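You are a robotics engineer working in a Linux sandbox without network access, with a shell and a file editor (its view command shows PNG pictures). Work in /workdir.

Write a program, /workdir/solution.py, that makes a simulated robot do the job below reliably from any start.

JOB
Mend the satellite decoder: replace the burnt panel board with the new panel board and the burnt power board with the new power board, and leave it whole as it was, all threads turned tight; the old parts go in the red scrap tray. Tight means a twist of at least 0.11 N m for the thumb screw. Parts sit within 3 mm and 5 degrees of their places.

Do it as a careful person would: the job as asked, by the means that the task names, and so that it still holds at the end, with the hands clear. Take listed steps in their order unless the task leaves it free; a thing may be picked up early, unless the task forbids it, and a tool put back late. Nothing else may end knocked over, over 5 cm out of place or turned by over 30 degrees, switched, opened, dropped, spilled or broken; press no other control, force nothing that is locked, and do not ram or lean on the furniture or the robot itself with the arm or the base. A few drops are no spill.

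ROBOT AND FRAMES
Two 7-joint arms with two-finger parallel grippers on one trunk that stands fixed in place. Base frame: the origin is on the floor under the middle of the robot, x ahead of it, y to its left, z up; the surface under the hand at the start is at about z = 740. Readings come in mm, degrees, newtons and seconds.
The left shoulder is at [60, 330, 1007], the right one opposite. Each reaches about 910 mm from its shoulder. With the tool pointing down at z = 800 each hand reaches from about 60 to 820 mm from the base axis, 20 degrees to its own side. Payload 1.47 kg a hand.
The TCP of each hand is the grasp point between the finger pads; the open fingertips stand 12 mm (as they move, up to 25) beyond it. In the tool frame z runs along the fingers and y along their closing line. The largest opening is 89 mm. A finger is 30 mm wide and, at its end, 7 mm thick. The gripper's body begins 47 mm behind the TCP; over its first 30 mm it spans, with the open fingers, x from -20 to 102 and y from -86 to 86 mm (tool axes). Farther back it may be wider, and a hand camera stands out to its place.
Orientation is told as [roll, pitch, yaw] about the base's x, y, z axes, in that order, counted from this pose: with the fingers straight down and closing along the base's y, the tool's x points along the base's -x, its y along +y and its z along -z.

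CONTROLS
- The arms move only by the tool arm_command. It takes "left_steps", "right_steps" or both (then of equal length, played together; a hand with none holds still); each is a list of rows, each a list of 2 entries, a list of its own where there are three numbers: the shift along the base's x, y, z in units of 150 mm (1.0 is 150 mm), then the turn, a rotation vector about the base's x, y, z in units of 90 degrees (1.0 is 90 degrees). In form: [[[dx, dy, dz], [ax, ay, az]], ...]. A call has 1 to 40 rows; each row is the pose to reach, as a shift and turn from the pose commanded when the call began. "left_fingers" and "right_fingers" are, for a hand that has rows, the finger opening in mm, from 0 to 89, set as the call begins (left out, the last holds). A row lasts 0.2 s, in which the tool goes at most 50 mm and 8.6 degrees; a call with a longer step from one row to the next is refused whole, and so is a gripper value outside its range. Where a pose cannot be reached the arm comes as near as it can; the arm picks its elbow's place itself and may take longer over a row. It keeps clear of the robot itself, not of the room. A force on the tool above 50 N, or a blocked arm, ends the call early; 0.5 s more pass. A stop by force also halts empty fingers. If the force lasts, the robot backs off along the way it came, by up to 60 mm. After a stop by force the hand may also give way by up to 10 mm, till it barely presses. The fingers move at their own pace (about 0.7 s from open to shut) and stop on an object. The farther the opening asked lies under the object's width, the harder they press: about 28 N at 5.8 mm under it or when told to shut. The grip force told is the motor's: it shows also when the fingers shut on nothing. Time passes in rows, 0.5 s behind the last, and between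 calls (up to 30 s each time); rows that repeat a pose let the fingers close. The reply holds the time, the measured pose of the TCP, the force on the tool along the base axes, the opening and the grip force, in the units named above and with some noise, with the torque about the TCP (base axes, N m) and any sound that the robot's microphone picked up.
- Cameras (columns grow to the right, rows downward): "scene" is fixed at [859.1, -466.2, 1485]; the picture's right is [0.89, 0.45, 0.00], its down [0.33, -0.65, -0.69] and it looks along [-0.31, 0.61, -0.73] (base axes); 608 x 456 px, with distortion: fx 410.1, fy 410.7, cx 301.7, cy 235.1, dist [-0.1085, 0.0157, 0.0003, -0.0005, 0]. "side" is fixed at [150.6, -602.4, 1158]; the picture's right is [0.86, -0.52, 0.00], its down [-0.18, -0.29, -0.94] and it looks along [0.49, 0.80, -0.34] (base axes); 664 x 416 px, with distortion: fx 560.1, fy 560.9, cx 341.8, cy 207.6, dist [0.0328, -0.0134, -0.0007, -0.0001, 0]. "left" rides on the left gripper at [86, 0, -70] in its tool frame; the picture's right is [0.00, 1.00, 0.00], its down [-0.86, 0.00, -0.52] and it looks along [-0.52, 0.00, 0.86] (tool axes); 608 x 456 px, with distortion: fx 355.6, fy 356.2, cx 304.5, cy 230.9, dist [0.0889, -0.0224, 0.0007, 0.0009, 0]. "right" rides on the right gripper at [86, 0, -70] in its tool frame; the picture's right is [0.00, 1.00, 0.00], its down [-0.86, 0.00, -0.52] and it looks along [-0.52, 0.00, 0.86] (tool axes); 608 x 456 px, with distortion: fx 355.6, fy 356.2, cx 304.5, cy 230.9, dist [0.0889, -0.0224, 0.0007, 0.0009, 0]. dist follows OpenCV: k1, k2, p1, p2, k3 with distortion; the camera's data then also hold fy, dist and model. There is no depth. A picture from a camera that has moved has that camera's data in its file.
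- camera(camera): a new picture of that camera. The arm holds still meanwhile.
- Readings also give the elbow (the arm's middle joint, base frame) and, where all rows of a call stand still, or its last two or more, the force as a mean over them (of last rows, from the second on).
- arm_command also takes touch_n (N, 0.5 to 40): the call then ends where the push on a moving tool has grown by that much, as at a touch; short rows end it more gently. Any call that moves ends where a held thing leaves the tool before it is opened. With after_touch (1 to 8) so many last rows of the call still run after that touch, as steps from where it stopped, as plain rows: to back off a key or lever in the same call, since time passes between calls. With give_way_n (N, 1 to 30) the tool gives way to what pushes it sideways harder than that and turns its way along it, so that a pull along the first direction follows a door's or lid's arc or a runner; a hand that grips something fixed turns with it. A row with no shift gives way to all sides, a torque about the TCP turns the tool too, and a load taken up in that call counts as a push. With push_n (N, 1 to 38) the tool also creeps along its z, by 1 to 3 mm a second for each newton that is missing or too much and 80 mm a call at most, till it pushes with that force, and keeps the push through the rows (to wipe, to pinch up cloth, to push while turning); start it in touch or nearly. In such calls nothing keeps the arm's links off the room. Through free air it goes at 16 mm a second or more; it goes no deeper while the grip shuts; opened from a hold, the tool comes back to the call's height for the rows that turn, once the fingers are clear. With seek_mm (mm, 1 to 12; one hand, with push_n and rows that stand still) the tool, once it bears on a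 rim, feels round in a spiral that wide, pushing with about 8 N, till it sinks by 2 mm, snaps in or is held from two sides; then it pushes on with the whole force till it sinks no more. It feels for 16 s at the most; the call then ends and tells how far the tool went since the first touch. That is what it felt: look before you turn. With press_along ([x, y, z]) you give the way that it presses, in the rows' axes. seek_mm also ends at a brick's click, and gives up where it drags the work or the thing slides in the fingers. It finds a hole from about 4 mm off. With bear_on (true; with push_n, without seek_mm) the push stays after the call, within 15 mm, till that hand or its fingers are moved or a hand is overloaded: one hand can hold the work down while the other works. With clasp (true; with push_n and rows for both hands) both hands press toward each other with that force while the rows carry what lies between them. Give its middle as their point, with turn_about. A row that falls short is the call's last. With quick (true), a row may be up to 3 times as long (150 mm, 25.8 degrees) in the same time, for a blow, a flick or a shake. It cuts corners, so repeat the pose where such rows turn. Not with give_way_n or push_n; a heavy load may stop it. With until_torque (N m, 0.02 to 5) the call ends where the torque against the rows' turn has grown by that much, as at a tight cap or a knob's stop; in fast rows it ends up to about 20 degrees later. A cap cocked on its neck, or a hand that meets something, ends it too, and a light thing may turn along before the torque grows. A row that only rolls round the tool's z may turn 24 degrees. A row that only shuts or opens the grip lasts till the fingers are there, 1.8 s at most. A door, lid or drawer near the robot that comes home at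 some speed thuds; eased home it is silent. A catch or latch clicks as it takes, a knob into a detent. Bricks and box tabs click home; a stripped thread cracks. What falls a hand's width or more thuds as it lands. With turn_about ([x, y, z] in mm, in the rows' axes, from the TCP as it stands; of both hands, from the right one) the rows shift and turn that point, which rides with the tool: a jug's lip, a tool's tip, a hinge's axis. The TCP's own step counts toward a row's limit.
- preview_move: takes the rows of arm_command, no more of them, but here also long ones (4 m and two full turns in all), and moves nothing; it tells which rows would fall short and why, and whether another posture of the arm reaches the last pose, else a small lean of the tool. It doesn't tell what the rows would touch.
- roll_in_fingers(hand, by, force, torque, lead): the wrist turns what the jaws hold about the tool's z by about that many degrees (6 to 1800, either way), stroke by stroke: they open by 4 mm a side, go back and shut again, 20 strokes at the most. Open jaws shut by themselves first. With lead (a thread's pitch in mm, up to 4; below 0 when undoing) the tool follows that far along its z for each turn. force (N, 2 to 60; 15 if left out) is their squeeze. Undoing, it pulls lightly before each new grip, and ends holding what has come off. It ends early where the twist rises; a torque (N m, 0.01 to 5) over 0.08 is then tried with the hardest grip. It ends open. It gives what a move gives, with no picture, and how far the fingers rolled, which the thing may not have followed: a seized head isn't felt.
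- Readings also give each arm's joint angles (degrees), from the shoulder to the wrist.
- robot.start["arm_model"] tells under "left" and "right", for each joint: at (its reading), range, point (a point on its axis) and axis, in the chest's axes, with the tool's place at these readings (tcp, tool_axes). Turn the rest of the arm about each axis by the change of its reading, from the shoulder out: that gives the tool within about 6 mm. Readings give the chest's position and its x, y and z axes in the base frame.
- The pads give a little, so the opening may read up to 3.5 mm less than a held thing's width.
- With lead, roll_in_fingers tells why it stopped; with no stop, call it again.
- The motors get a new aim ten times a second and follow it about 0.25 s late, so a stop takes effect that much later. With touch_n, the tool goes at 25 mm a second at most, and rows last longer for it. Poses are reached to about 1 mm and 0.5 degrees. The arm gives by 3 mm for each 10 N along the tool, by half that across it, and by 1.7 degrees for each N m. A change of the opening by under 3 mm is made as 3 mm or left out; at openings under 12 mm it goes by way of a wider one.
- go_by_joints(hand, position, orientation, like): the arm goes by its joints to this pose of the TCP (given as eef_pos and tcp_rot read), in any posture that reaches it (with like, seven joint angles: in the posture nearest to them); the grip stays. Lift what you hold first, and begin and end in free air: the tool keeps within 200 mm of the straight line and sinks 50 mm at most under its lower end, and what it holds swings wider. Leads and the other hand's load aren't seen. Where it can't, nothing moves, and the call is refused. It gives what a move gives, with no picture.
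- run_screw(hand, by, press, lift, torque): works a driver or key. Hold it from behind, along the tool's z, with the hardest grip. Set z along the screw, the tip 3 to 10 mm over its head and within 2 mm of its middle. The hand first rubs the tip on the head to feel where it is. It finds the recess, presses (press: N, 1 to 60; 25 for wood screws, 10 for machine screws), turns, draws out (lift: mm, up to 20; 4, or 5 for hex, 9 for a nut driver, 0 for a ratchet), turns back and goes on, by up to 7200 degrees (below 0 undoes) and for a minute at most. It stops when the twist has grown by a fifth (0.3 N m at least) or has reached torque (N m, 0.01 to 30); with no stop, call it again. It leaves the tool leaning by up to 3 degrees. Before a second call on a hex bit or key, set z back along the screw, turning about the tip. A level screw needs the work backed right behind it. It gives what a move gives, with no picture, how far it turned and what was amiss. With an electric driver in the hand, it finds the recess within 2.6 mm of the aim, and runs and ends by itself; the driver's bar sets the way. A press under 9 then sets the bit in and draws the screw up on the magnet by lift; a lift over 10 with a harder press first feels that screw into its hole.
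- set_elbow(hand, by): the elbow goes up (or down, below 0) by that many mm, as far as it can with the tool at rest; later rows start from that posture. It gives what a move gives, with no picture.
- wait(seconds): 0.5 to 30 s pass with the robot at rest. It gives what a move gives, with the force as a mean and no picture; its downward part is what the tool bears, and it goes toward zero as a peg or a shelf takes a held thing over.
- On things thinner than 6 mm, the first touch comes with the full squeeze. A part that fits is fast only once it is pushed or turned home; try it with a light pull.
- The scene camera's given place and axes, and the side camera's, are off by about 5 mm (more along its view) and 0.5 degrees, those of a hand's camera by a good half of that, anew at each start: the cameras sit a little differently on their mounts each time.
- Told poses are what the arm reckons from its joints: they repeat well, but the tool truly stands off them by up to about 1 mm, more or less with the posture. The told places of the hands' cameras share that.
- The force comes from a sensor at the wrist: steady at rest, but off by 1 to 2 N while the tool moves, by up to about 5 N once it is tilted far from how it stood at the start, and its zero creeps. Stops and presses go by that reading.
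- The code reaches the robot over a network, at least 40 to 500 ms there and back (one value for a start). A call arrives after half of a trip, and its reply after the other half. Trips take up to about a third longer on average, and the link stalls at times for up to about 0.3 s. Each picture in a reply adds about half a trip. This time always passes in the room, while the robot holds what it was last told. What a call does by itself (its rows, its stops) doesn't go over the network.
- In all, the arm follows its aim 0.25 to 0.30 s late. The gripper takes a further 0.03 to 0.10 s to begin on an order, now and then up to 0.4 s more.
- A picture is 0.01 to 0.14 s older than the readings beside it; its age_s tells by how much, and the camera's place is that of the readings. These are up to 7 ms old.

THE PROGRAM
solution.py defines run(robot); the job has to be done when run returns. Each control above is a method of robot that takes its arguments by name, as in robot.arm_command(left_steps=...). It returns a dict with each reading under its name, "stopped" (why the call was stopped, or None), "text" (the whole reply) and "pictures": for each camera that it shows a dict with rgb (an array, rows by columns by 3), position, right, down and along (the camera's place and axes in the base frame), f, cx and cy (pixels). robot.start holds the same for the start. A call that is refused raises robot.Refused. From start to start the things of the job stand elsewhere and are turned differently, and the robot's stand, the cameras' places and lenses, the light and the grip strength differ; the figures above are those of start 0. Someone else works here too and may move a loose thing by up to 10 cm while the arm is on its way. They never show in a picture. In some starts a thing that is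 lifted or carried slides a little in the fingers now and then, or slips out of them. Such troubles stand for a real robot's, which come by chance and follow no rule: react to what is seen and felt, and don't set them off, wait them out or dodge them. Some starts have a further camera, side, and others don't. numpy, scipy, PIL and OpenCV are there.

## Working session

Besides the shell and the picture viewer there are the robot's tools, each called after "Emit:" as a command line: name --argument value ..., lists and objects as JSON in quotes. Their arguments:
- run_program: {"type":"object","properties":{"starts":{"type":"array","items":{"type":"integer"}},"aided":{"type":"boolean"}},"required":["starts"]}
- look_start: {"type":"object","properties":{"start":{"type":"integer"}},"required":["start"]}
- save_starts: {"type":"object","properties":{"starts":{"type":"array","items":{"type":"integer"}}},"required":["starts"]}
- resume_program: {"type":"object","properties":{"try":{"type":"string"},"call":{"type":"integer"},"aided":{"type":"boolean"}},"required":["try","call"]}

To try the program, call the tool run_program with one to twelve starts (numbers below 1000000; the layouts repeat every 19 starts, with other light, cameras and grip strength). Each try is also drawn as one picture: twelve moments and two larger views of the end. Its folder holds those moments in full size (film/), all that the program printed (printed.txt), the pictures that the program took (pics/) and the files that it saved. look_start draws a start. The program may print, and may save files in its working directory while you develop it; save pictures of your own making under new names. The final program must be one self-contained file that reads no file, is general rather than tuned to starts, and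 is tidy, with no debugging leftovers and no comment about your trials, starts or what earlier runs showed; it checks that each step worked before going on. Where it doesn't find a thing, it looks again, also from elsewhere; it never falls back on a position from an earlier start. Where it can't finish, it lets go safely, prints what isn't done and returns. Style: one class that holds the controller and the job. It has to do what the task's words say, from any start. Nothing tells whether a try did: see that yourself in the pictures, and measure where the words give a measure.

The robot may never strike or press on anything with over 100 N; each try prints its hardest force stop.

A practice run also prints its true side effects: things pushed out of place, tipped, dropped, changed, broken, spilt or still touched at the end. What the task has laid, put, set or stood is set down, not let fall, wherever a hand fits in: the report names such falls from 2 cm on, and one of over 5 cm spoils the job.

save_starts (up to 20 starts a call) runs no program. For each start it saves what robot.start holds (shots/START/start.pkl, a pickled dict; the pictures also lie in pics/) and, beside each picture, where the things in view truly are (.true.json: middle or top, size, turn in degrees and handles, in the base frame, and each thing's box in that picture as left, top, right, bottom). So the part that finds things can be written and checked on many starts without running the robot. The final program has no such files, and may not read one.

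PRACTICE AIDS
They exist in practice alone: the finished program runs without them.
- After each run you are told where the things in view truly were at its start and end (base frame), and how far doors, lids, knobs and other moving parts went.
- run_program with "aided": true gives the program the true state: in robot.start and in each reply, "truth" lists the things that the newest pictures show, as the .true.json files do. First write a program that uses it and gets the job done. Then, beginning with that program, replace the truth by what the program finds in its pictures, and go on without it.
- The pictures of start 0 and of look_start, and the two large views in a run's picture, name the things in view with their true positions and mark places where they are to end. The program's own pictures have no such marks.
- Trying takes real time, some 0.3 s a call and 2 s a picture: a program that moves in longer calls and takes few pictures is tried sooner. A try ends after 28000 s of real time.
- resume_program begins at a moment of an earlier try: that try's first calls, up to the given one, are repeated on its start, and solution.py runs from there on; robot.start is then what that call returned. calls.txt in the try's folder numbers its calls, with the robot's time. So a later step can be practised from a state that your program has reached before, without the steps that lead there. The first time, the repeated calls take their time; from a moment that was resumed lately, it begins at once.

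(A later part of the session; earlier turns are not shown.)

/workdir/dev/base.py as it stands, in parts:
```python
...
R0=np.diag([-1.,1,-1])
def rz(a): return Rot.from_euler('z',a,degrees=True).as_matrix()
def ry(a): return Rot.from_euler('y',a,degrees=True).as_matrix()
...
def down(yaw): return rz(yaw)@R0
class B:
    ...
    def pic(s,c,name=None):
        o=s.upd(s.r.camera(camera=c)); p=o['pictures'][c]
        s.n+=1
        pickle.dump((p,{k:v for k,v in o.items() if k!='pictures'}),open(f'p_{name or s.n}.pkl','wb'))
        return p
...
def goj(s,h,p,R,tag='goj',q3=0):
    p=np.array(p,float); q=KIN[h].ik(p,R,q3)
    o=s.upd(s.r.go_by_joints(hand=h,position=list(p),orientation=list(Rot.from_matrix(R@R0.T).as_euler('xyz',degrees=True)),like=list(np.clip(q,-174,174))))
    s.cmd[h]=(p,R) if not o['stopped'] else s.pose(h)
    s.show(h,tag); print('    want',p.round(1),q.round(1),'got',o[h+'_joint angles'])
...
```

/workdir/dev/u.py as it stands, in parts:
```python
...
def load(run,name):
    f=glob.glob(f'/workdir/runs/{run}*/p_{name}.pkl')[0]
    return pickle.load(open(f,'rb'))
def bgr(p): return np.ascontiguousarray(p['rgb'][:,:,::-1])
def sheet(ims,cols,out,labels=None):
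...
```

```bash
cd /workdir; cut -c1-330 runs/004*/printed.txt
```

```text
goj t 2.3 rt 2.4 left [400.1, 400.2, 999.9] [-0.2, 0.0, 60.1] F [-0.7, -0.6, -0.4] T [0.1, -0.11, -0.01] w 89.0 0.1  []
    want [ 400.  400. 1000.] [ -11.6  -25.1    0.   135.7    0.    69.4 -131.6] got [-12.1, -25.2, 0.3, 135.8, 0.3, 69.3, -131.9]
goj t 9.1 rt 9.3 right [535.2, -56.2, 880.2] [-0.1, -0.2, 50.1] F [-0.2, 0.1, 0.2] T [-0.02, -0.03, 0.0] w 89.0 0.1  []
    want [535. -56. 880.] [ 30.   19.9   0.  105.9   0.   54.2 160. ] got [30.7, 19.8, -0.9, 106.2, 0.3, 53.8, 159.6]
 t 10.4 rt 10.9 right [534.7, -56.6, 814.7] [-0.1, -0.1, 50.1] F [-0.2, -0.3, 0.0] T [0.05, -0.03, -0.01] w 30.1 0.0  []
twist320 t 14.9 rt 22.4 right [534.8, -55.9, 815.8] [0.0, 0.0, 10.2] F [-2.7, -1.0, 0.6] T [-0.08, -0.04, 0.01] w 15.7 27.4  []
      [-17.7, 40.7, 55.5, 106.6, -40.8, 55.2, -133.8]
twist-320 t 19.2 rt 27.8 right [534.7, -56.3, 815.7] [0.0, -0.2, 49.6] F [0.0, -0.2, -0.3] T [0.04, 0.01, 0.0] w 28.5 0.1  []
      [31.8, 25.6, -2.0, 109.3, 1.3, 45.0, 159.5]
twist320 t 23.8 rt 37.4 right [534.7, -55.9, 816.4] [-0.1, -0.2, 10.0] F [-2.8, -0.9, 0.2] T [0.04, -0.02, 0.02] w 16.0 28.1  []
      [-17.9, 40.8, 56.0, 106.7, -41.4, 55.4, -133.1]
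twist-320 t 28.2 rt 42.6 right [534.9, -55.7, 816.1] [0.3, 0.0, 50.1] F [-0.1, 0.5, 0.0] T [-0.07, -0.02, 0.0] w 27.5 0.1  []
      [30.5, 25.7, -0.6, 108.8, 0.7, 45.5, 159.4]
twist320 t 33.1 rt 52.0 right [534.5, -56.3, 816.6] [0.0, -0.2, 9.9] F [-0.7, -0.5, 0.5] T [-0.02, 0.02, -0.02] w 16.0 27.8  []
      [-18.0, 40.5, 55.8, 106.9, -41.0, 55.1, -133.3]
twist-320 t 37.4 rt 57.7 right [535.1, -55.8, 816.7] [0.1, 0.1, 50.0] F [-0.3, 0.3, 0.1] T [-0.04, -0.04, 0.0] w 27.5 0.1  []
      [30.6, 25.7, -0.7, 108.7, 0.5, 45.7, 159.7]
twist320 t 42.1 rt 69.4 right [534.8, -56.4, 817.2] [0.0, -0.2, 10.2] F [-0.7, 0.2, 0.1] T [-0.07, -0.03, -0.02] w 15.7 27.6  []
      [-17.8, 40.3, 55.6, 106.8, -40.7, 55.1, -133.8]
twist-320 t 46.6 rt 74.7 right [535.2, -56.2, 817.2] [0.1, -0.1, 49.7] F [-0.3, 0.3, 0.2] T [-0.05, -0.03, 0.0] w 28.5 0.1  []
      [30.8, 25.5, -0.9, 109.0, 0.7, 45.4, 159.8]
twist320 t 51.1 rt 82.8 right [535.1, -56.5, 817.6] [0.1, -0.3, 10.1] F [-0.2, -1.6, 0.1] T [-0.02, 0.0, 0.0] w 16.0 28.3  []
      [-17.9, 40.2, 55.6, 106.9, -40.7, 54.9, -133.7]
twist-320 t 55.6 rt 88.5 right [535.1, -56.0, 818.0] [0.3, -0.1, 50.0] F [0.2, 0.1, 0.4] T [0.0, 0.03, -0.01] w 27.5 0.1  []
      [30.7, 25.4, -0.9, 108.9, 0.9, 45.6, 159.3]
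twist320 t 60.2 rt 96.8 right [535.1, -56.5, 819.1] [-0.1, -0.2, 10.1] F [1.9, -1.0, 0.3] T [-0.08, -0.01, 0.01] w 16.0 27.8  []
      [-17.6, 40.0, 55.3, 106.7, -40.2, 55.1, -134.0]
pull t 61.5 rt 99.5 right [535.1, -56.3, 819.6] [-0.2, -0.2, 10.0] F [0.7, -1.3, -2.8] T [-0.07, -0.06, 0.01] w 16.0 27.6  []
 t 62.4 rt 101.2 right [535.2, -56.4, 819.1] [-0.1, -0.2, 9.9] F [0.5, -2.8, 0.3] T [-0.04, -0.03, 0.02] w 16.0 27.8  []
twist-320 t 66.8 rt 105.1 right [534.6, -56.3, 817.8] [0.1, 0.0, 49.8] F [0.0, 0.3, 0.3] T [-0.05, 0.0, 0.0] w 27.5 0.1  []
      [31.2, 25.4, -1.4, 109.1, 1.0, 45.6, 159.5]
twist320 t 71.3 rt 115.6 right [534.9, -55.8, 819.4] [0.1, -0.2, 9.9] F [0.4, -0.1, 0.4] T [-0.03, -0.03, 0.0] w 15.7 27.5  []
      [-17.5, 39.8, 55.2, 106.8, -39.9, 54.9, -134.0]
pull t 72.6 rt 118.6 right [535.1, -55.9, 821.2] [0.1, -0.2, 9.7] F [0.0, -0.1, -0.1] T [0.02, 0.01, 0.0] w 15.7 27.3  []
    T thumb screw [514.0, 139.0, 789.0] -84.0 0 [778.0, 801.0]
    T thumb screw [535.0, -56.0, 796.0] -5.0 0 [785.0, 808.0]
    T decoder base [468.0, 35.0, 763.0] -84.0 0 [740.0, 787.0]
settle t 74.6 rt 123.4 right [535.1, -55.8, 818.9] [0.1, -0.2, 9.7] F [-0.3, 0.1, 0.4] T [0.0, -0.05, -0.01] w 15.7 28.4 stopped in row 4 (right hand): the force on the tool changed by as much as was asked; the  []
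grip t 75.8 rt 125.2 right [535.0, -55.8, 818.8] [0.1, -0.2, 9.7] F [-0.4, -0.1, 0.1] T [0.01, -0.06, -0.01] w 30.4 0.0  []
    T thumb screw [514.0, 139.0, 789.0] -84.0 0 [778.0, 801.0]
    T thumb screw [535.0, -56.0, 794.0] -5.0 0 [782.0, 805.0]
    T decoder base [468.0, 35.0, 763.0] -84.0 0 [740.0, 787.0]
 t 77.2 rt 127.0 right [534.6, -56.0, 889.1] [0.1, -0.2, 10.0] F [-0.1, -0.3, -0.2] T [0.04, -0.01, 0.0] w 30.4 0.0  []
goj t 79.3 rt 129.1 right [399.9, -350.2, 950.4] [-0.1, -0.1, -59.8] F [-0.5, 0.1, 0.3] T [-0.01, -0.07, -0.01] w 30.4 0.0  []
    want [ 400. -350.  950.] [  -3.4  -24.2    0.   143.3    0.    60.9 -123.4] got [-3.1, -24.2, -0.2, 143.3, -0.2, 60.9, -123.3]
goj t 81.7 rt 131.7 left [513.5, 139.7, 879.9] [0.0, 0.1, -5.0] F [-0.1, 0.1, -0.2] T [-0.01, -0.02, 0.01] w 89.0 0.1  []
    want [514. 139. 880.] [  22.8   10.2    0.   119.5    0.    50.3 -162.2] got [22.6, 10.2, 0.2, 119.6, 0.0, 50.3, -162.2]
 t 84.2 rt 134.0 left [514.0, 139.5, 815.1] [-0.1, -0.1, -5.0] F [-0.4, -0.4, 0.1] T [0.05, -0.05, 0.0] w 29.4 0.0  []
refused 64 row 4 steps farther than a row can; nothing moved
refused 40 row 4 steps farther than a row can; nothing moved
twist320 t 88.8 rt 145.6 left [513.6, 138.8, 815.9] [0.0, 0.2, -44.8] F [-1.2, -0.8, 0.3] T [0.05, 0.04, 0.01] w 15.7 27.9  []
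      [71.4, 26.1, -50.7, 121.3, 28.5, 45.3, 137.9]
twist-320 t 92.9 rt 151.0 left [514.1, 138.3, 815.8] [0.0, -0.2, -5.2] F [-0.7, -0.1, -0.3] T [0.0, -0.09, 0.0] w 27.5 0.1  []
      [21.1, 16.8, 1.9, 122.8, -0.9, 40.3, -161.7]
refused 64 row 4 steps farther than a row can; nothing moved
refused 40 row 4 steps farther than a row can; nothing moved
twist320 t 97.5 rt 160.6 left [514.1, 138.5, 816.4] [-0.1, -0.2, -44.8] F [-1.5, -1.0, 0.2] T [0.02, -0.02, 0.0] w 16.0 27.7  []
      [70.2, 25.2, -49.4, 121.5, 27.6, 44.7, 138.4]
twist-320 t 101.6 rt 164.2 left [514.3, 138.6, 816.7] [0.1, -0.2, -5.5] F [-0.1, -0.7, 0.2] T [0.1, -0.01, 0.0] w 27.5 0.0  []
      [22.4, 16.7, 0.5, 122.7, -0.4, 40.4, -162.3]
refused 64 row 4 steps farther than a row can; nothing moved
refused 40 row 4 steps farther than a row can; nothing moved
twist320 t 106.3 rt 175.2 left [514.1, 138.8, 817.3] [-0.1, 0.0, -44.9] F [-1.4, -1.0, 0.0] T [0.0, -0.01, 0.02] w 15.7 27.6  []
      [70.6, 25.4, -49.9, 121.4, 27.7, 45.1, 138.3]
twist-320 t 110.5 rt 179.7 left [514.2, 138.9, 817.1] [0.0, 0.0, -5.3] F [-0.1, -0.1, 0.6] T [0.02, -0.02, 0.01] w 27.5 0.0  []
      [21.1, 16.7, 1.8, 122.6, -0.8, 40.8, -161.9]
refused 64 row 4 steps farther than a row can; nothing moved
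refused 40 row 4 steps farther than a row can; nothing moved
twist320 t 115.0 rt 192.1 left [514.2, 138.8, 817.6] [-0.1, -0.1, -44.9] F [-1.1, -0.3, 0.2] T [0.04, -0.03, 0.01] w 15.7 27.7  []
      [69.7, 24.8, -48.9, 121.5, 26.9, 44.8, 138.9]
twist-320 t 119.1 rt 197.0 left [514.0, 139.3, 817.3] [0.0, -0.1, -5.3] F [-0.4, -0.6, 0.4] T [0.09, -0.07, 0.01] w 27.5 0.1  []
      [20.3, 16.6, 2.5, 122.7, -1.1, 40.7, -161.7]
refused 64 row 4 steps farther than a row can; nothing moved
refused 40 row 4 steps farther than a row can; nothing moved
twist320 t 123.9 rt 207.5 left [513.9, 139.0, 817.8] [0.0, -0.1, -45.0] F [-1.4, 0.3, 0.2] T [0.03, -0.07, 0.02] w 16.0 28.0  []
      [69.8, 24.7, -49.0, 121.6, 26.7, 44.8, 139.0]
twist-320 t 128.0 rt 211.8 left [514.0, 138.8, 818.0] [-0.1, -0.2, -5.1] F [-0.8, -0.1, 0.0] T [0.0, -0.1, 0.01] w 27.5 0.0  []
      [20.8, 16.5, 2.1, 122.7, -0.9, 40.6, -161.5]
refused 64 row 4 steps farther than a row can; nothing moved
refused 40 row 4 steps farther than a row can; nothing moved
twist320 t 132.5 rt 221.7 left [514.1, 138.7, 818.7] [-0.1, -0.3, -44.9] F [-1.4, -1.0, 0.3] T [0.06, -0.09, 0.02] w 15.7 27.3  []
      [69.0, 24.3, -48.2, 121.6, 26.2, 44.6, 139.3]
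pull t 133.9 rt 224.7 left [513.9, 138.7, 819.3] [-0.1, -0.2, -45.2] F [-1.1, -0.6, -3.4] T [0.02, -0.12, -0.02] w 15.7 27.7  []
 t 134.8 rt 226.6 left [514.1, 138.6, 818.6] [-0.2, -0.3, -45.1] F [-2.0, -0.2, 0.4] T [0.02, -0.09, 0.0] w 15.7 27.8  []
twist-320 t 139.2 rt 231.5 left [514.1, 138.8, 818.6] [0.1, 0.0, -5.1] F [-0.1, -0.7, 0.4] T [0.09, -0.02, 0.0] w 27.5 0.1  []
      [19.7, 16.6, 3.2, 122.4, -1.5, 41.1, -161.1]
refused 64 row 4 steps farther than a row can; nothing moved
refused 40 row 4 steps farther than a row can; nothing moved
twist320 t 143.8 rt 240.9 left [514.2, 139.4, 819.5] [0.0, -0.2, -45.0] F [-0.7, -0.2, 0.5] T [0.03, -0.1, 0.01] w 15.7 27.6  []
      [68.8, 24.0, -48.0, 121.6, 25.7, 44.5, 139.5]
pull t 145.1 rt 244.1 left [514.3, 139.0, 821.4] [0.0, -0.2, -45.2] F [-0.2, -0.6, -0.4] T [0.08, -0.04, 0.01] w 15.7 27.9  []
    T thumb screw [514.0, 139.0, 796.0] -6.0 0 [784.0, 807.0]
    T thumb screw [535.0, -56.0, 794.0] -5.0 0 [782.0, 805.0]
    T decoder base [468.0, 35.0, 763.0] -84.0 0 [740.0, 787.0]
 t 146.5 rt 247.5 left [513.9, 139.0, 871.4] [0.0, -0.2, -45.2] F [-0.6, -0.3, -0.1] T [0.04, -0.07, 0.0] w 15.7 27.9  []
goj t 150.1 rt 253.4 left [399.6, 300.2, 829.9] [0.1, 0.0, -160.0] F [-0.1, -0.1, 0.0] T [0.01, -0.01, 0.01] w 15.7 28.1  []
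    want [400. 300. 830.] [  5.  -10.6   0.  153.8   0.   36.8  25. ] got [5.7, -10.6, -0.8, 153.9, -0.1, 36.7, 25.0]
 t 151.2 rt 254.9 left [399.9, 300.0, 782.2] [0.2, 0.1, -159.9] F [-0.3, -0.1, 0.5] T [0.02, -0.06, 0.01] w 15.7 27.8  []
stand t 153.3 rt 257.4 left [400.7, 299.9, 777.0] [0.1, 0.0, -159.9] F [-0.1, -0.3, 0.1] T [0.05, 0.0, 0.0] w 15.7 27.8 stopped in row 7 (left hand): the force on the tool changed by as much as was asked; the c []
grip t 154.8 rt 260.3 left [400.8, 299.9, 777.1] [0.1, 0.0, -160.0] F [-0.1, -0.5, 0.3] T [0.07, -0.01, 0.0] w 29.4 0.0  []
    T thumb screw [401.0, 300.0, 751.0] -121.0 0 [740.0, 763.0]
    T thumb screw [535.0, -56.0, 794.0] -5.0 0 [782.0, 805.0]
 t 156.2 rt 262.2 left [399.6, 300.1, 856.5] [0.2, 0.1, -159.9] F [-0.1, -0.1, -0.2] T [0.01, -0.02, 0.0] w 29.4 0.0  []
    T thumb screw [401.0, 300.0, 751.0] -121.0 0 [740.0, 763.0]
    T thumb screw [535.0, -56.0, 794.0] -5.0 0 [782.0, 805.0]
goj t 157.8 rt 264.3 left [400.5, 420.2, 950.3] [0.3, 0.1, -159.9] F [-0.9, -0.1, -0.2] T [0.01, -0.14, 0.0] w 29.4 0.2  []
    want [400. 420. 950.] [-14.8 -21.9   0.  141.5   0.   60.4   5.2] got [-14.3, -21.9, -0.7, 141.5, 0.1, 60.3, 5.1]
goj t 161.2 rt 268.3 right [468.4, 36.1, 879.9] [-0.1, -0.1, -84.0] F [-0.1, 0.2, 0.2] T [-0.02, -0.02, -0.01] w 30.4 0.0  []
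    want [468.  36. 880.] [ 41.9  19.9   0.  105.9   0.   54.1 -54.1] got [40.4, 20.1, 1.6, 105.7, -0.7, 54.3, -53.7]
 t 162.3 rt 269.3 right [468.8, 35.2, 813.9] [-0.1, -0.1, -84.0] F [0.1, 0.1, 0.3] T [-0.01, 0.01, 0.0] w 59.5 0.1  []
grip t 164.3 rt 273.5 right [467.6, 34.8, 813.5] [-0.1, -0.1, -84.0] F [-0.7, -0.3, 0.4] T [-0.07, 0.02, -0.03] w 40.0 27.7  []
lift t 166.6 rt 279.3 right [468.2, 35.2, 818.6] [-0.3, 0.0, -84.2] F [-1.2, -0.5, -2.5] T [0.06, 0.06, -0.13] w 40.0 27.5  []
lift t 169.9 rt 285.5 right [467.9, 36.4, 878.3] [-0.2, -0.1, -84.0] F [-0.1, 0.0, -2.4] T [0.02, 0.01, 0.0] w 40.0 27.9  []
    T decoder base [468.0, 35.0, 763.0] -84.0 0 [740.0, 787.0]
    T new power board [624.0, 410.0, 752.0] -3.0 0 [740.0, 764.0]
    T new panel board [628.0, 250.0, 744.0] -86.0 90 [740.0, 749.0]
    T vented cover [470.0, 37.0, 838.0] -84.0 1 [813.0, 864.0]
    T thumb screw [401.0, 300.0, 751.0] -121.0 0 [740.0, 763.0]
    T thumb screw [536.0, -54.0, 855.0] -16.0 1 [843.0, 866.0]
    T red scrap tray None -90.0 None None
    T scrap tray [650.0, -260.0, 754.0] -90.0 0 [740.0, 768.0]
    T decoder leaflet [861.0, 67.0, 873.0] -91.0 0 [740.0, 1005.0]
    T control board [390.0, -645.0, 756.0] -90.0 0 [740.0, 772.0]
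    T fence unit panel [565.0, -700.0, 766.0] -90.0 0 [740.0, 792.0]
    T link plug [438.0, -8.0, 773.0] -84.0 1 [762.0, 783.0]
    T burnt panel board [417.0, 30.0, 765.0] -84.0 2 [751.0, 779.0]
    T burnt power board [478.0, 92.0, 766.0] -84.0 0 [754.0, 778.0]
 t 174.6 rt 295.7 right [349.7, -400.4, 880.1] [-0.2, -0.1, -84.0] F [-0.2, 0.2, -2.3] T [-0.01, -0.01, 0.0] w 40.0 27.8  []
 t 175.7 rt 298.1 right [350.4, -400.1, 808.5] [-0.1, 0.0, -84.0] F [-0.3, 0.1, -2.1] T [0.0, -0.02, -0.01] w 40.0 27.7  []
set t 177.1 rt 299.8 right [349.4, -399.6, 806.1] [-0.2, 0.0, -84.0] F [0.0, 0.0, -2.2] T [0.02, 0.02, 0.0] w 40.0 27.8 stopped in row 3 (right hand): the force on the tool changed by as much as was asked; the  []
grip t 178.2 rt 300.8 right [350.4, -399.8, 806.1] [-0.2, 0.0, -84.0] F [0.0, 0.1, 0.0] T [-0.01, 0.01, 0.0] w 59.5 0.2  []
 t 179.6 rt 302.3 right [349.6, -399.6, 925.3] [0.0, -0.1, -84.0] F [0.0, 0.3, -0.6] T [-0.03, 0.01, 0.0] w 88.3 0.2  []
    T vented cover [352.0, -399.0, 764.0] -84.0 0 [740.0, 789.0]
    T thumb screw [401.0, 300.0, 751.0] -121.0 0 [740.0, 763.0]
    T thumb screw [417.0, -490.0, 779.0] -16.0 0 [768.0, 791.0]
goj t 182.5 rt 305.8 right [468.1, -15.3, 899.8] [-0.1, 0.0, -84.1] F [0.0, 0.1, 0.2] T [-0.01, 0.01, 0.0] w 88.3 0.0  []
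    want [468. -14. 900.] [ 37.8  12.7   0.  112.5   0.   54.7 -58.2] got [34.5, 12.7, 3.2, 112.6, -0.8, 54.8, -57.7]
[{'name': 'decoder base', 'centre': [468.0, 35.0, 763.0], 'size': [228.0, 155.0, 47.0], 'yaw': -84.0, 'tilt': 0, 'foot_top_z': [740.0, 787.0]}, {'name': 'new power board', 'centre': [624.0, 410.0, 752.0], 'size': [70.0, 45.0, 24.0], 'yaw': -3.0, 'tilt': 0, 'foot_top_z': [740.0, 764.0]}, {'name': 'new panel board', 'centre': [628
```

```bash
cd /workdir/dev; python3 -c "
from u import *
sheet([cv2.resize(bgr(load('004','in1')[0]),None,fx=2.5,fy=2.5,interpolation=cv2.INTER_CUBIC)],1,'a')
"; tail -2 ../runs/004*/calls.txt
```

```text
71 182.5 s go_by_joints
72 182.7 s camera
```

View /workdir/v/a.png

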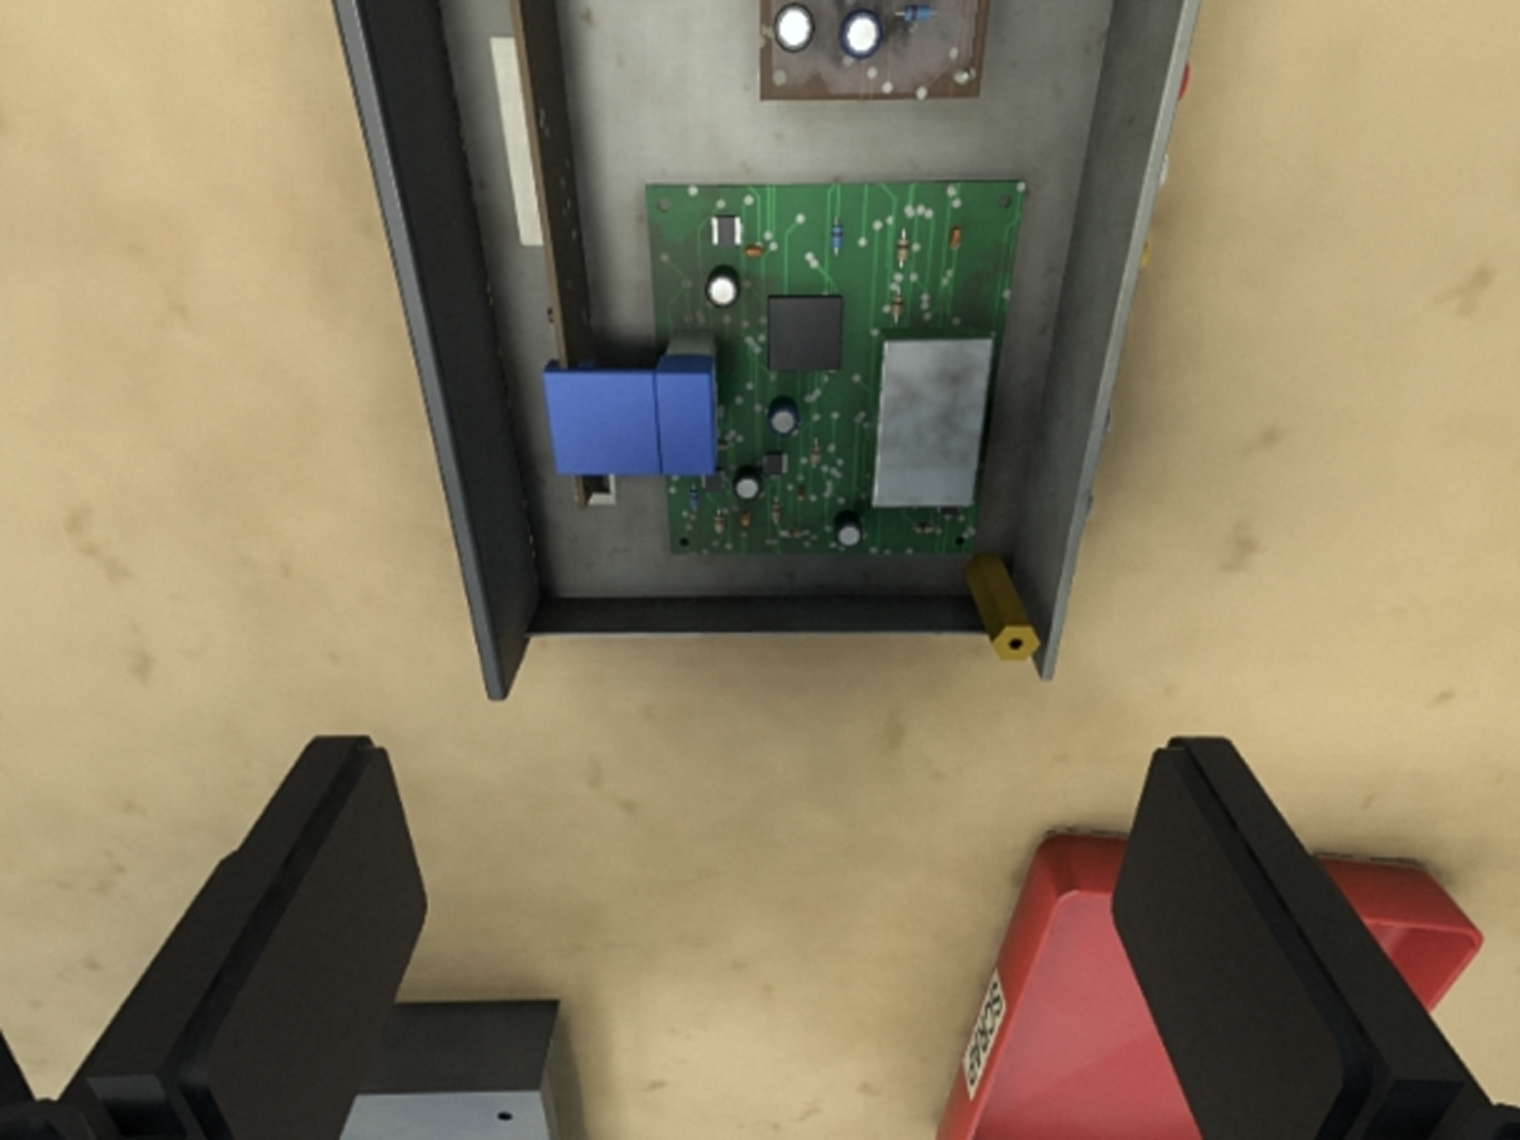

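```bash
cd /workdir; cat >> dev/base.py <<'E'
def lookj(s,h,target,dist,yaw=0,tilt=0,name=None):
    R=rz(yaw)@ry(31.1-tilt)@R0
    al=R@np.array([-.516,0,.8565])
    p=np.array(target,float)-al*dist-R@np.array([86,0,-70.])
    try: s.goj(h,p,R,tag='look')
    except Exception as e: print('no',name,e); return
    return s.pic(h,name)
B.lookj=lookj
E
cat > dev/e4.py <<'E'
def run(robot):
    b=B(robot); h='right'; Y=-84
    D=lambda x,y,z: np.array([468,35.3,740])+rz(Y)@np.array([x,y,z])
    b.lookj(h,D(0,0,20),260,Y+90,10,'all')
    b.lookj(h,D(45,-30,25),165,Y+0,0,'plug_top')
    b.lookj(h,D(45,-30,25),175,Y+0,45,'plug_a')
    b.lookj(h,D(45,-30,25),175,Y-90,45,'plug_b')
    b.lookj(h,D(0,-30,25),190,Y-90,35,'panel_b')
    b.lookj(h,D(45,-30,25),190,Y-180,55,'plug_c')
    b.lookj(h,D(-55,-30,25),175,Y-180,31,'pow_c')
    b.lookj(h,D(-55,15,25),175,Y-180,0,'pow_top')
    b.lookj(h,D(0,-40,25),175,Y+90,20,'panel_f')
    b.goj(h,[400,-350,950],down(-90))
    h='left'
    b.lookj(h,[628,250,745],170,94,31,'np_a')
    b.lookj(h,[628,250,745],170,94,0,'np_top')
    b.lookj(h,[628,250,745],220,20,60,'np_b')
    b.lookj(h,[624,410,745],150,87,0,'nw_top')
    b.lookj(h,[624,410,745],150,87,31,'nw_a')
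    b.lookj(h,[500,290,745],150,90,31,'rack')
E
cat dev/base.py dev/e4.py > solution.py
```

```text
(no output)
```

Emit:
resume_program --try "004_start1" --call 72 --aided true

```text
start 1: the program ran to its end; ended at 223 s after 31 calls; force stops 0; side effects: none; picture: runs/005_start1/film.png
truly, at the start (base frame, mm): decoder base middle [468.0, 36.0, 763.0], turned -84.0 degrees; new power board middle [624.0, 410.0, 752.0], turned -3.0 degrees; new panel board middle [628.0, 250.0, 744.0], turned -86.0 degrees; vented cover middle [468.0, 36.0, 774.0], turned -84.0 degrees; thumb screw middle [514.0, 139.0, 789.0], turned -84.0 degrees; thumb screw middle [535.0, -56.0, 789.0], turned -84.0 degrees; red scrap tray top [650.0, -260.0, 744.0], turned -90.0 degrees
truly, at the end (base frame, mm): decoder base middle [468.0, 35.0, 763.0], turned -84.0 degrees; new power board middle [643.0, 427.0, 752.0], turned 11.0 degrees; new panel board middle [628.0, 250.0, 744.0], turned -86.0 degrees; vented cover middle [352.0, -400.0, 764.0], turned -84.0 degrees; thumb screw middle [402.0, 387.0, 748.0], turned -80.0 degrees; thumb screw middle [418.0, -492.0, 779.0], turned -17.0 degrees; red scrap tray top [650.0, -260.0, 744.0], turned -90.0 degrees; scrap tray middle [650.0, -260.0, 754.0], turned -90.0 degrees; control board middle [390.0, -645.0, 756.0], turned -90.0 degrees; decoder leaflet middle [861.0, 67.0, 873.0], turned -91.0 degrees; fence unit panel middle [565.0, -700.0, 766.0], turned -90.0 degrees
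1, -0.4, -0.1] T [0.07, 0.0, -0.03] w 88.3 0.2  []
    want [432.9  82.7 844.9] [ 4.790e+01  2.430e+01  0.000e+00  1.057e+02 -1.000e-01  5.010e+01
  1.320e+02] got [48.2, 24.3, -0.3, 105.7, 0.2, 50.2, 131.8]
look t 198.3 rt 321.8 right [472.9, 129.5, 836.2] [0.1, 31.1, 95.9] F [0.4, 0.6, 0.7] T [-0.02, 0.06, -0.03] w 88.3 0.0  []
    want [473.2 128.9 835.6] [ 56.1  65.6   0.   37.6 -19.7 101.  140.5] got [57.2, 66.1, -3.3, 36.8, -16.9, 101.1, 139.6]
look t 205.1 rt 331.5 right [439.9, 32.5, 844.5] [-0.1, 11.1, 5.8] F [-0.2, 0.2, 0.4] T [-0.03, -0.05, -0.01] w 88.3 0.0  []
    want [439.3  32.3 844.2] [  41.2   25.     0.   103.4    7.3   61.  -148.9] got [40.1, 25.0, 1.3, 103.3, 6.6, 61.0, -148.3]
goj t 207.6 rt 335.5 right [399.8, -349.9, 950.0] [-0.1, 0.1, -90.1] F [0.1, 0.0, 0.1] T [-0.01, 0.0, 0.0] w 88.3 0.0  []
    want [ 400. -350.  950.] [ -3.4 -24.2   0.  143.3   0.   60.9 -93.4] got [-2.1, -24.2, -1.2, 143.3, -0.4, 61.0, -92.9]
look t 210.3 rt 338.6 left [628.9, 248.2, 820.6] [0.1, 0.3, 94.0] F [-0.3, -0.2, 0.2] T [0.03, -0.04, 0.0] w 29.4 0.0  []
    want [628.1 248.4 820.6] [ 8.10e+00  2.95e+01  0.00e+00  1.02e+02  1.00e-01  4.85e+01 -7.80e+01] got [7.0, 29.7, 1.2, 101.7, -0.4, 48.7, -77.6]
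look t 212.3 rt 342.6 left [625.2, 287.7, 811.0] [0.3, 31.0, 94.0] F [0.4, -1.2, 0.0] T [0.16, 0.06, -0.05] w 29.4 0.1  []
    want [625.4 287.5 810.6] [  -5.7   31.6    0.   103.6   40.1   53.4 -118.6] got [-5.7, 31.7, 0.0, 103.3, 39.7, 53.7, -118.3]
look t 215.5 rt 347.4 left [551.8, 222.0, 835.6] [-0.3, -29.0, 20.2] F [-0.5, 0.3, 0.4] T [-0.06, -0.01, -0.05] w 29.4 0.1  []
    want [551.6 222.2 835.4] [ 12.7   9.5   0.  135.9 -58.3  17.9 -93.7] got [12.3, 9.5, 0.3, 136.0, -58.6, 17.7, -93.3]
look t 218.5 rt 351.6 left [626.3, 447.8, 791.1] [-0.2, 31.0, 86.7] F [0.6, -0.7, 0.1] T [0.11, 0.08, -0.07] w 29.4 0.1  []
    want [626.  447.5 790.6] [ -21.8   43.1    0.    86.2   30.4   68.  -130.8] got [-22.0, 43.1, 0.3, 86.3, 30.1, 67.8, -130.9]
look t 220.3 rt 354.7 left [625.1, 418.6, 803.6] [0.2, 0.2, 87.3] F [-0.2, -0.1, 0.0] T [0.01, -0.03, 0.0] w 29.4 0.1  []
    want [624.5 418.7 803.5] [-9.000e+00  3.080e+01  0.000e+00  1.031e+02  1.000e-01  4.610e+01
 -1.021e+02] got [-9.9, 30.9, 1.1, 102.8, -0.6, 46.5, -101.3]
look t 222.4 rt 357.8 left [499.1, 298.4, 803.6] [-0.2, -0.1, 90.1] F [-0.2, -0.2, 0.5] T [0.02, -0.02, 0.0] w 29.4 0.0  []
    want [500.  298.7 803.5] [  4.   10.4   0.  134.5   0.2  35.1 -86.1] got [4.0, 10.2, 0.2, 134.8, -0.2, 34.8, -85.5]
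```

```bash
cd /workdir/dev; ls ../runs ../runs/005*; python3 -c "
from u import *
n=['all','plug_top','plug_a','plug_b','panel_b','plug_c','pow_c','pow_top','panel_f']
sheet([cv2.resize(bgr(load('005',k)[0])[60:380,100:510],None,fx=1.6,fy=1.6,interpolation=cv2.INTER_CUBIC) for k in n],3,'a',n)
"
```

```text
../runs:
002_start0
003_start1
004_start1
005_start1

../runs/005_start1:
calls.txt
film
film.png
p_all.pkl
p_np_a.pkl
p_np_b.pkl
p_np_top.pkl
p_nw_a.pkl
p_nw_top.pkl
p_panel_b.pkl
p_panel_f.pkl
p_plug_a.pkl
p_plug_b.pkl
p_plug_c.pkl
p_plug_top.pkl
p_pow_c.pkl
p_pow_top.pkl
p_rack.pkl
pics
printed.txt
solution.py
```

View /workdir/v/a.png

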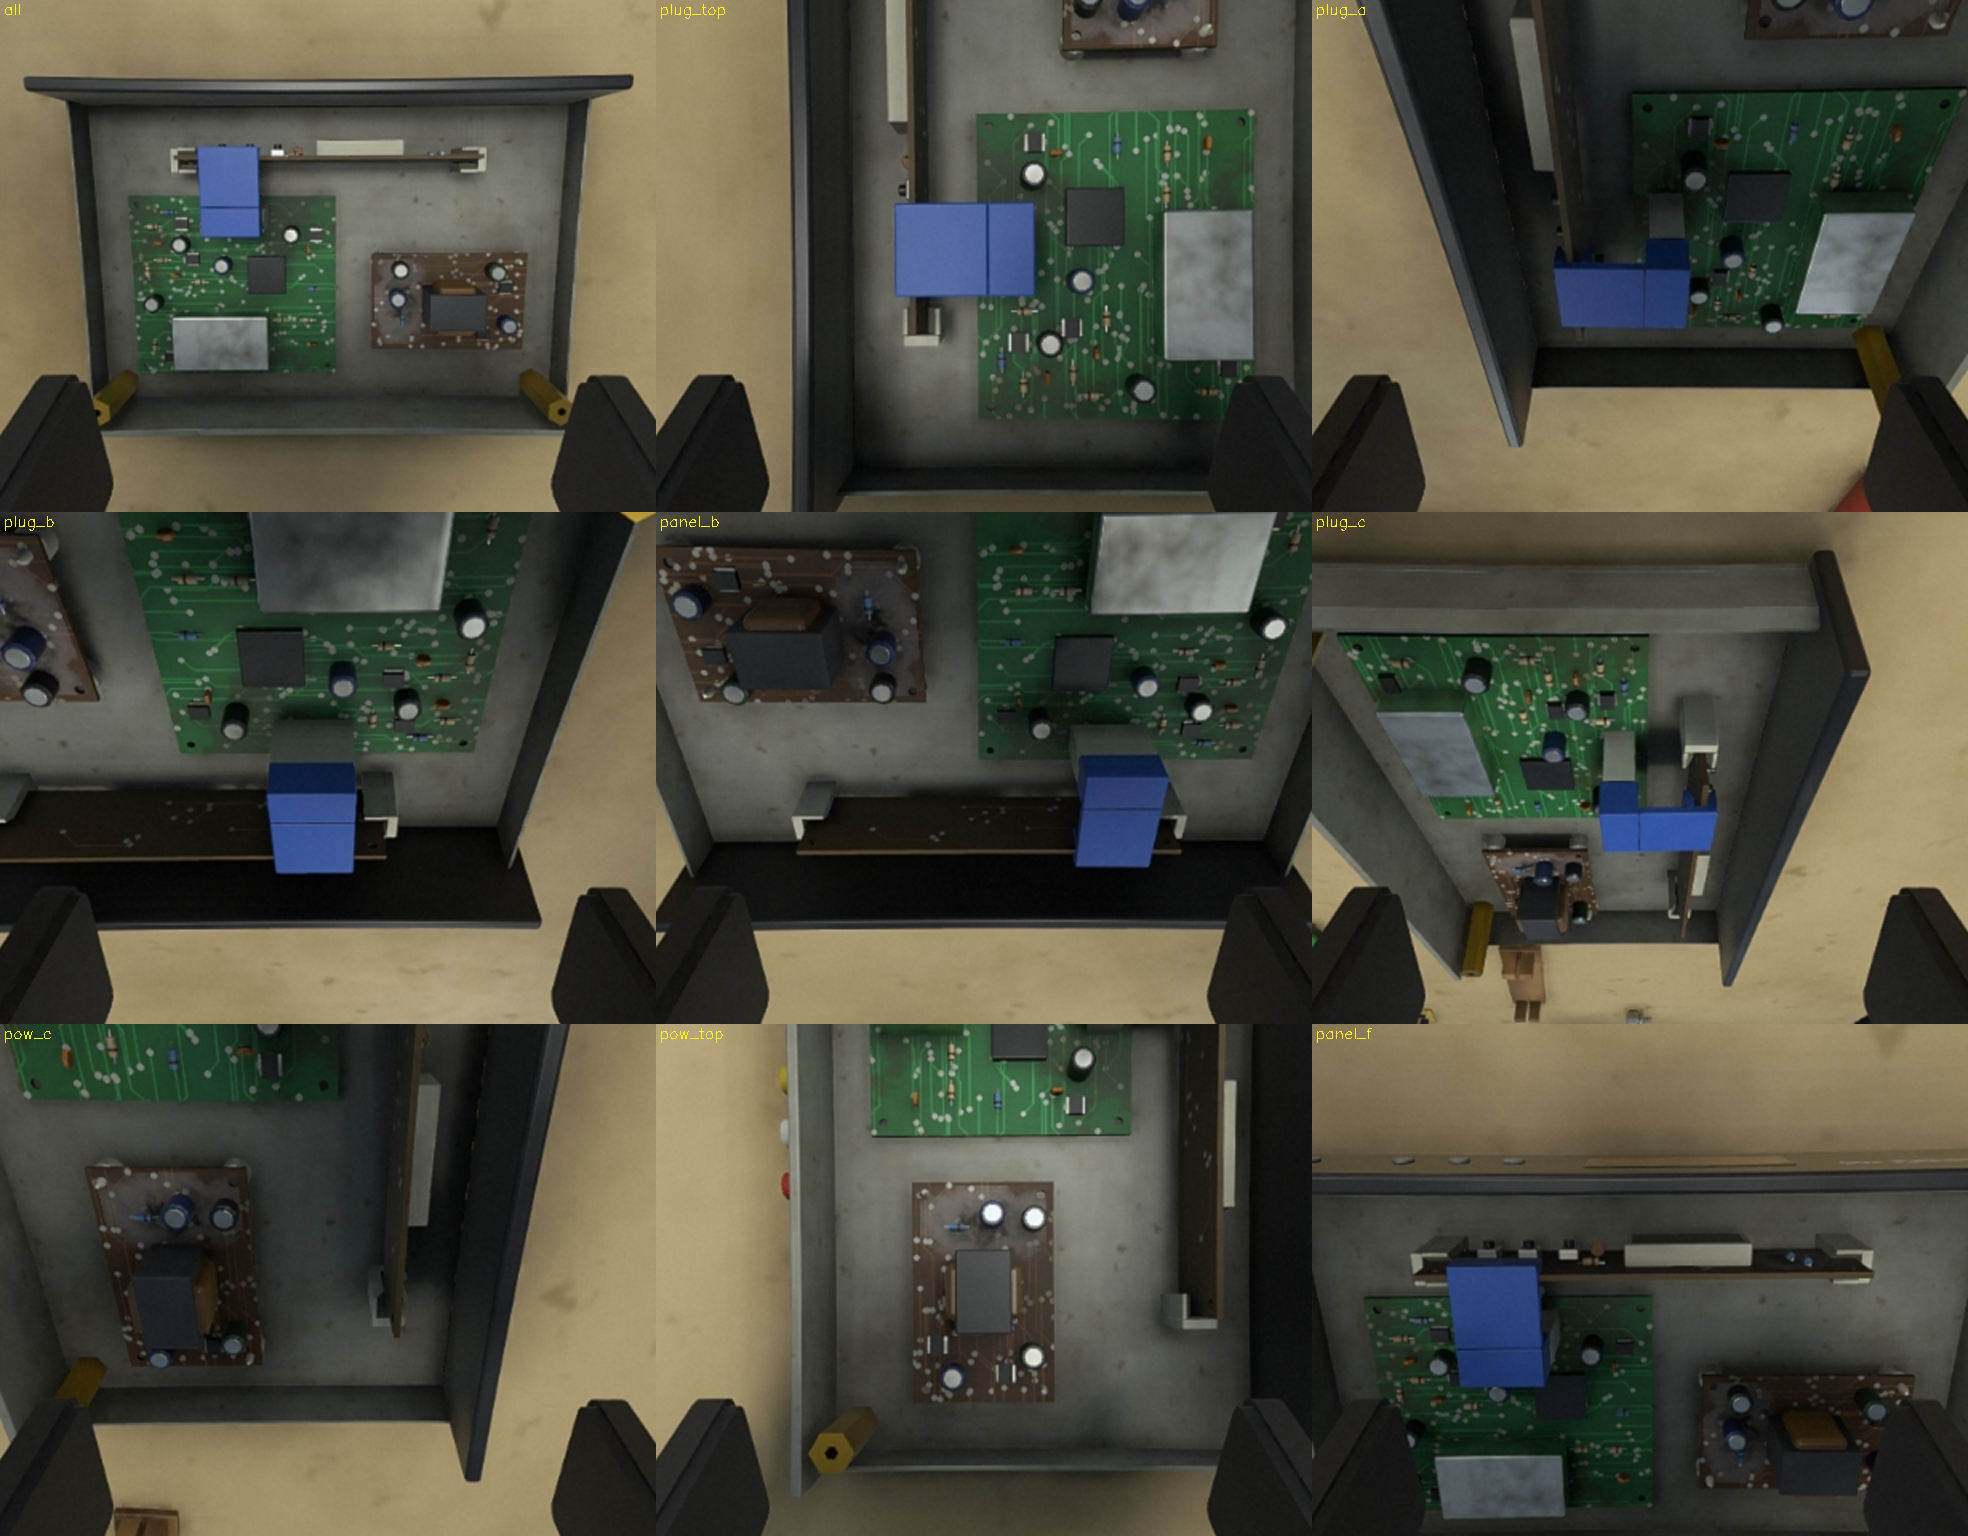

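```bash
cd /workdir/dev; python3 -c "
from u import *
for k in ['all','plug_top','plug_c','panel_f','np_a','np_top','np_b','nw_top','nw_a','rack']:
    o=load('005',k)[1]
    print(k,o['clock'],[(t['name'],t['centre'],t['tilt']) for t in o['truth'] if t['name'] in('thumb screw','new power board')])
n=['np_a','np_top','np_b','nw_top','nw_a','rack']
sheet([cv2.resize(bgr(load('005',k)[0])[60:380,100:510],None,fx=1.6,fy=1.6,interpolation=cv2.INTER_CUBIC) for k in n],3,'a',n)
"
```

```text
Traceback (most recent call last):
  File "<string>", line 5, in <module>
    print(k,o['clock'],[(t['name'],t['centre'],t['tilt']) for t in o['truth'] if t['name'] in('thumb screw','new power board')])
            ~^^^^^^^^^
KeyError: 'clock'
```

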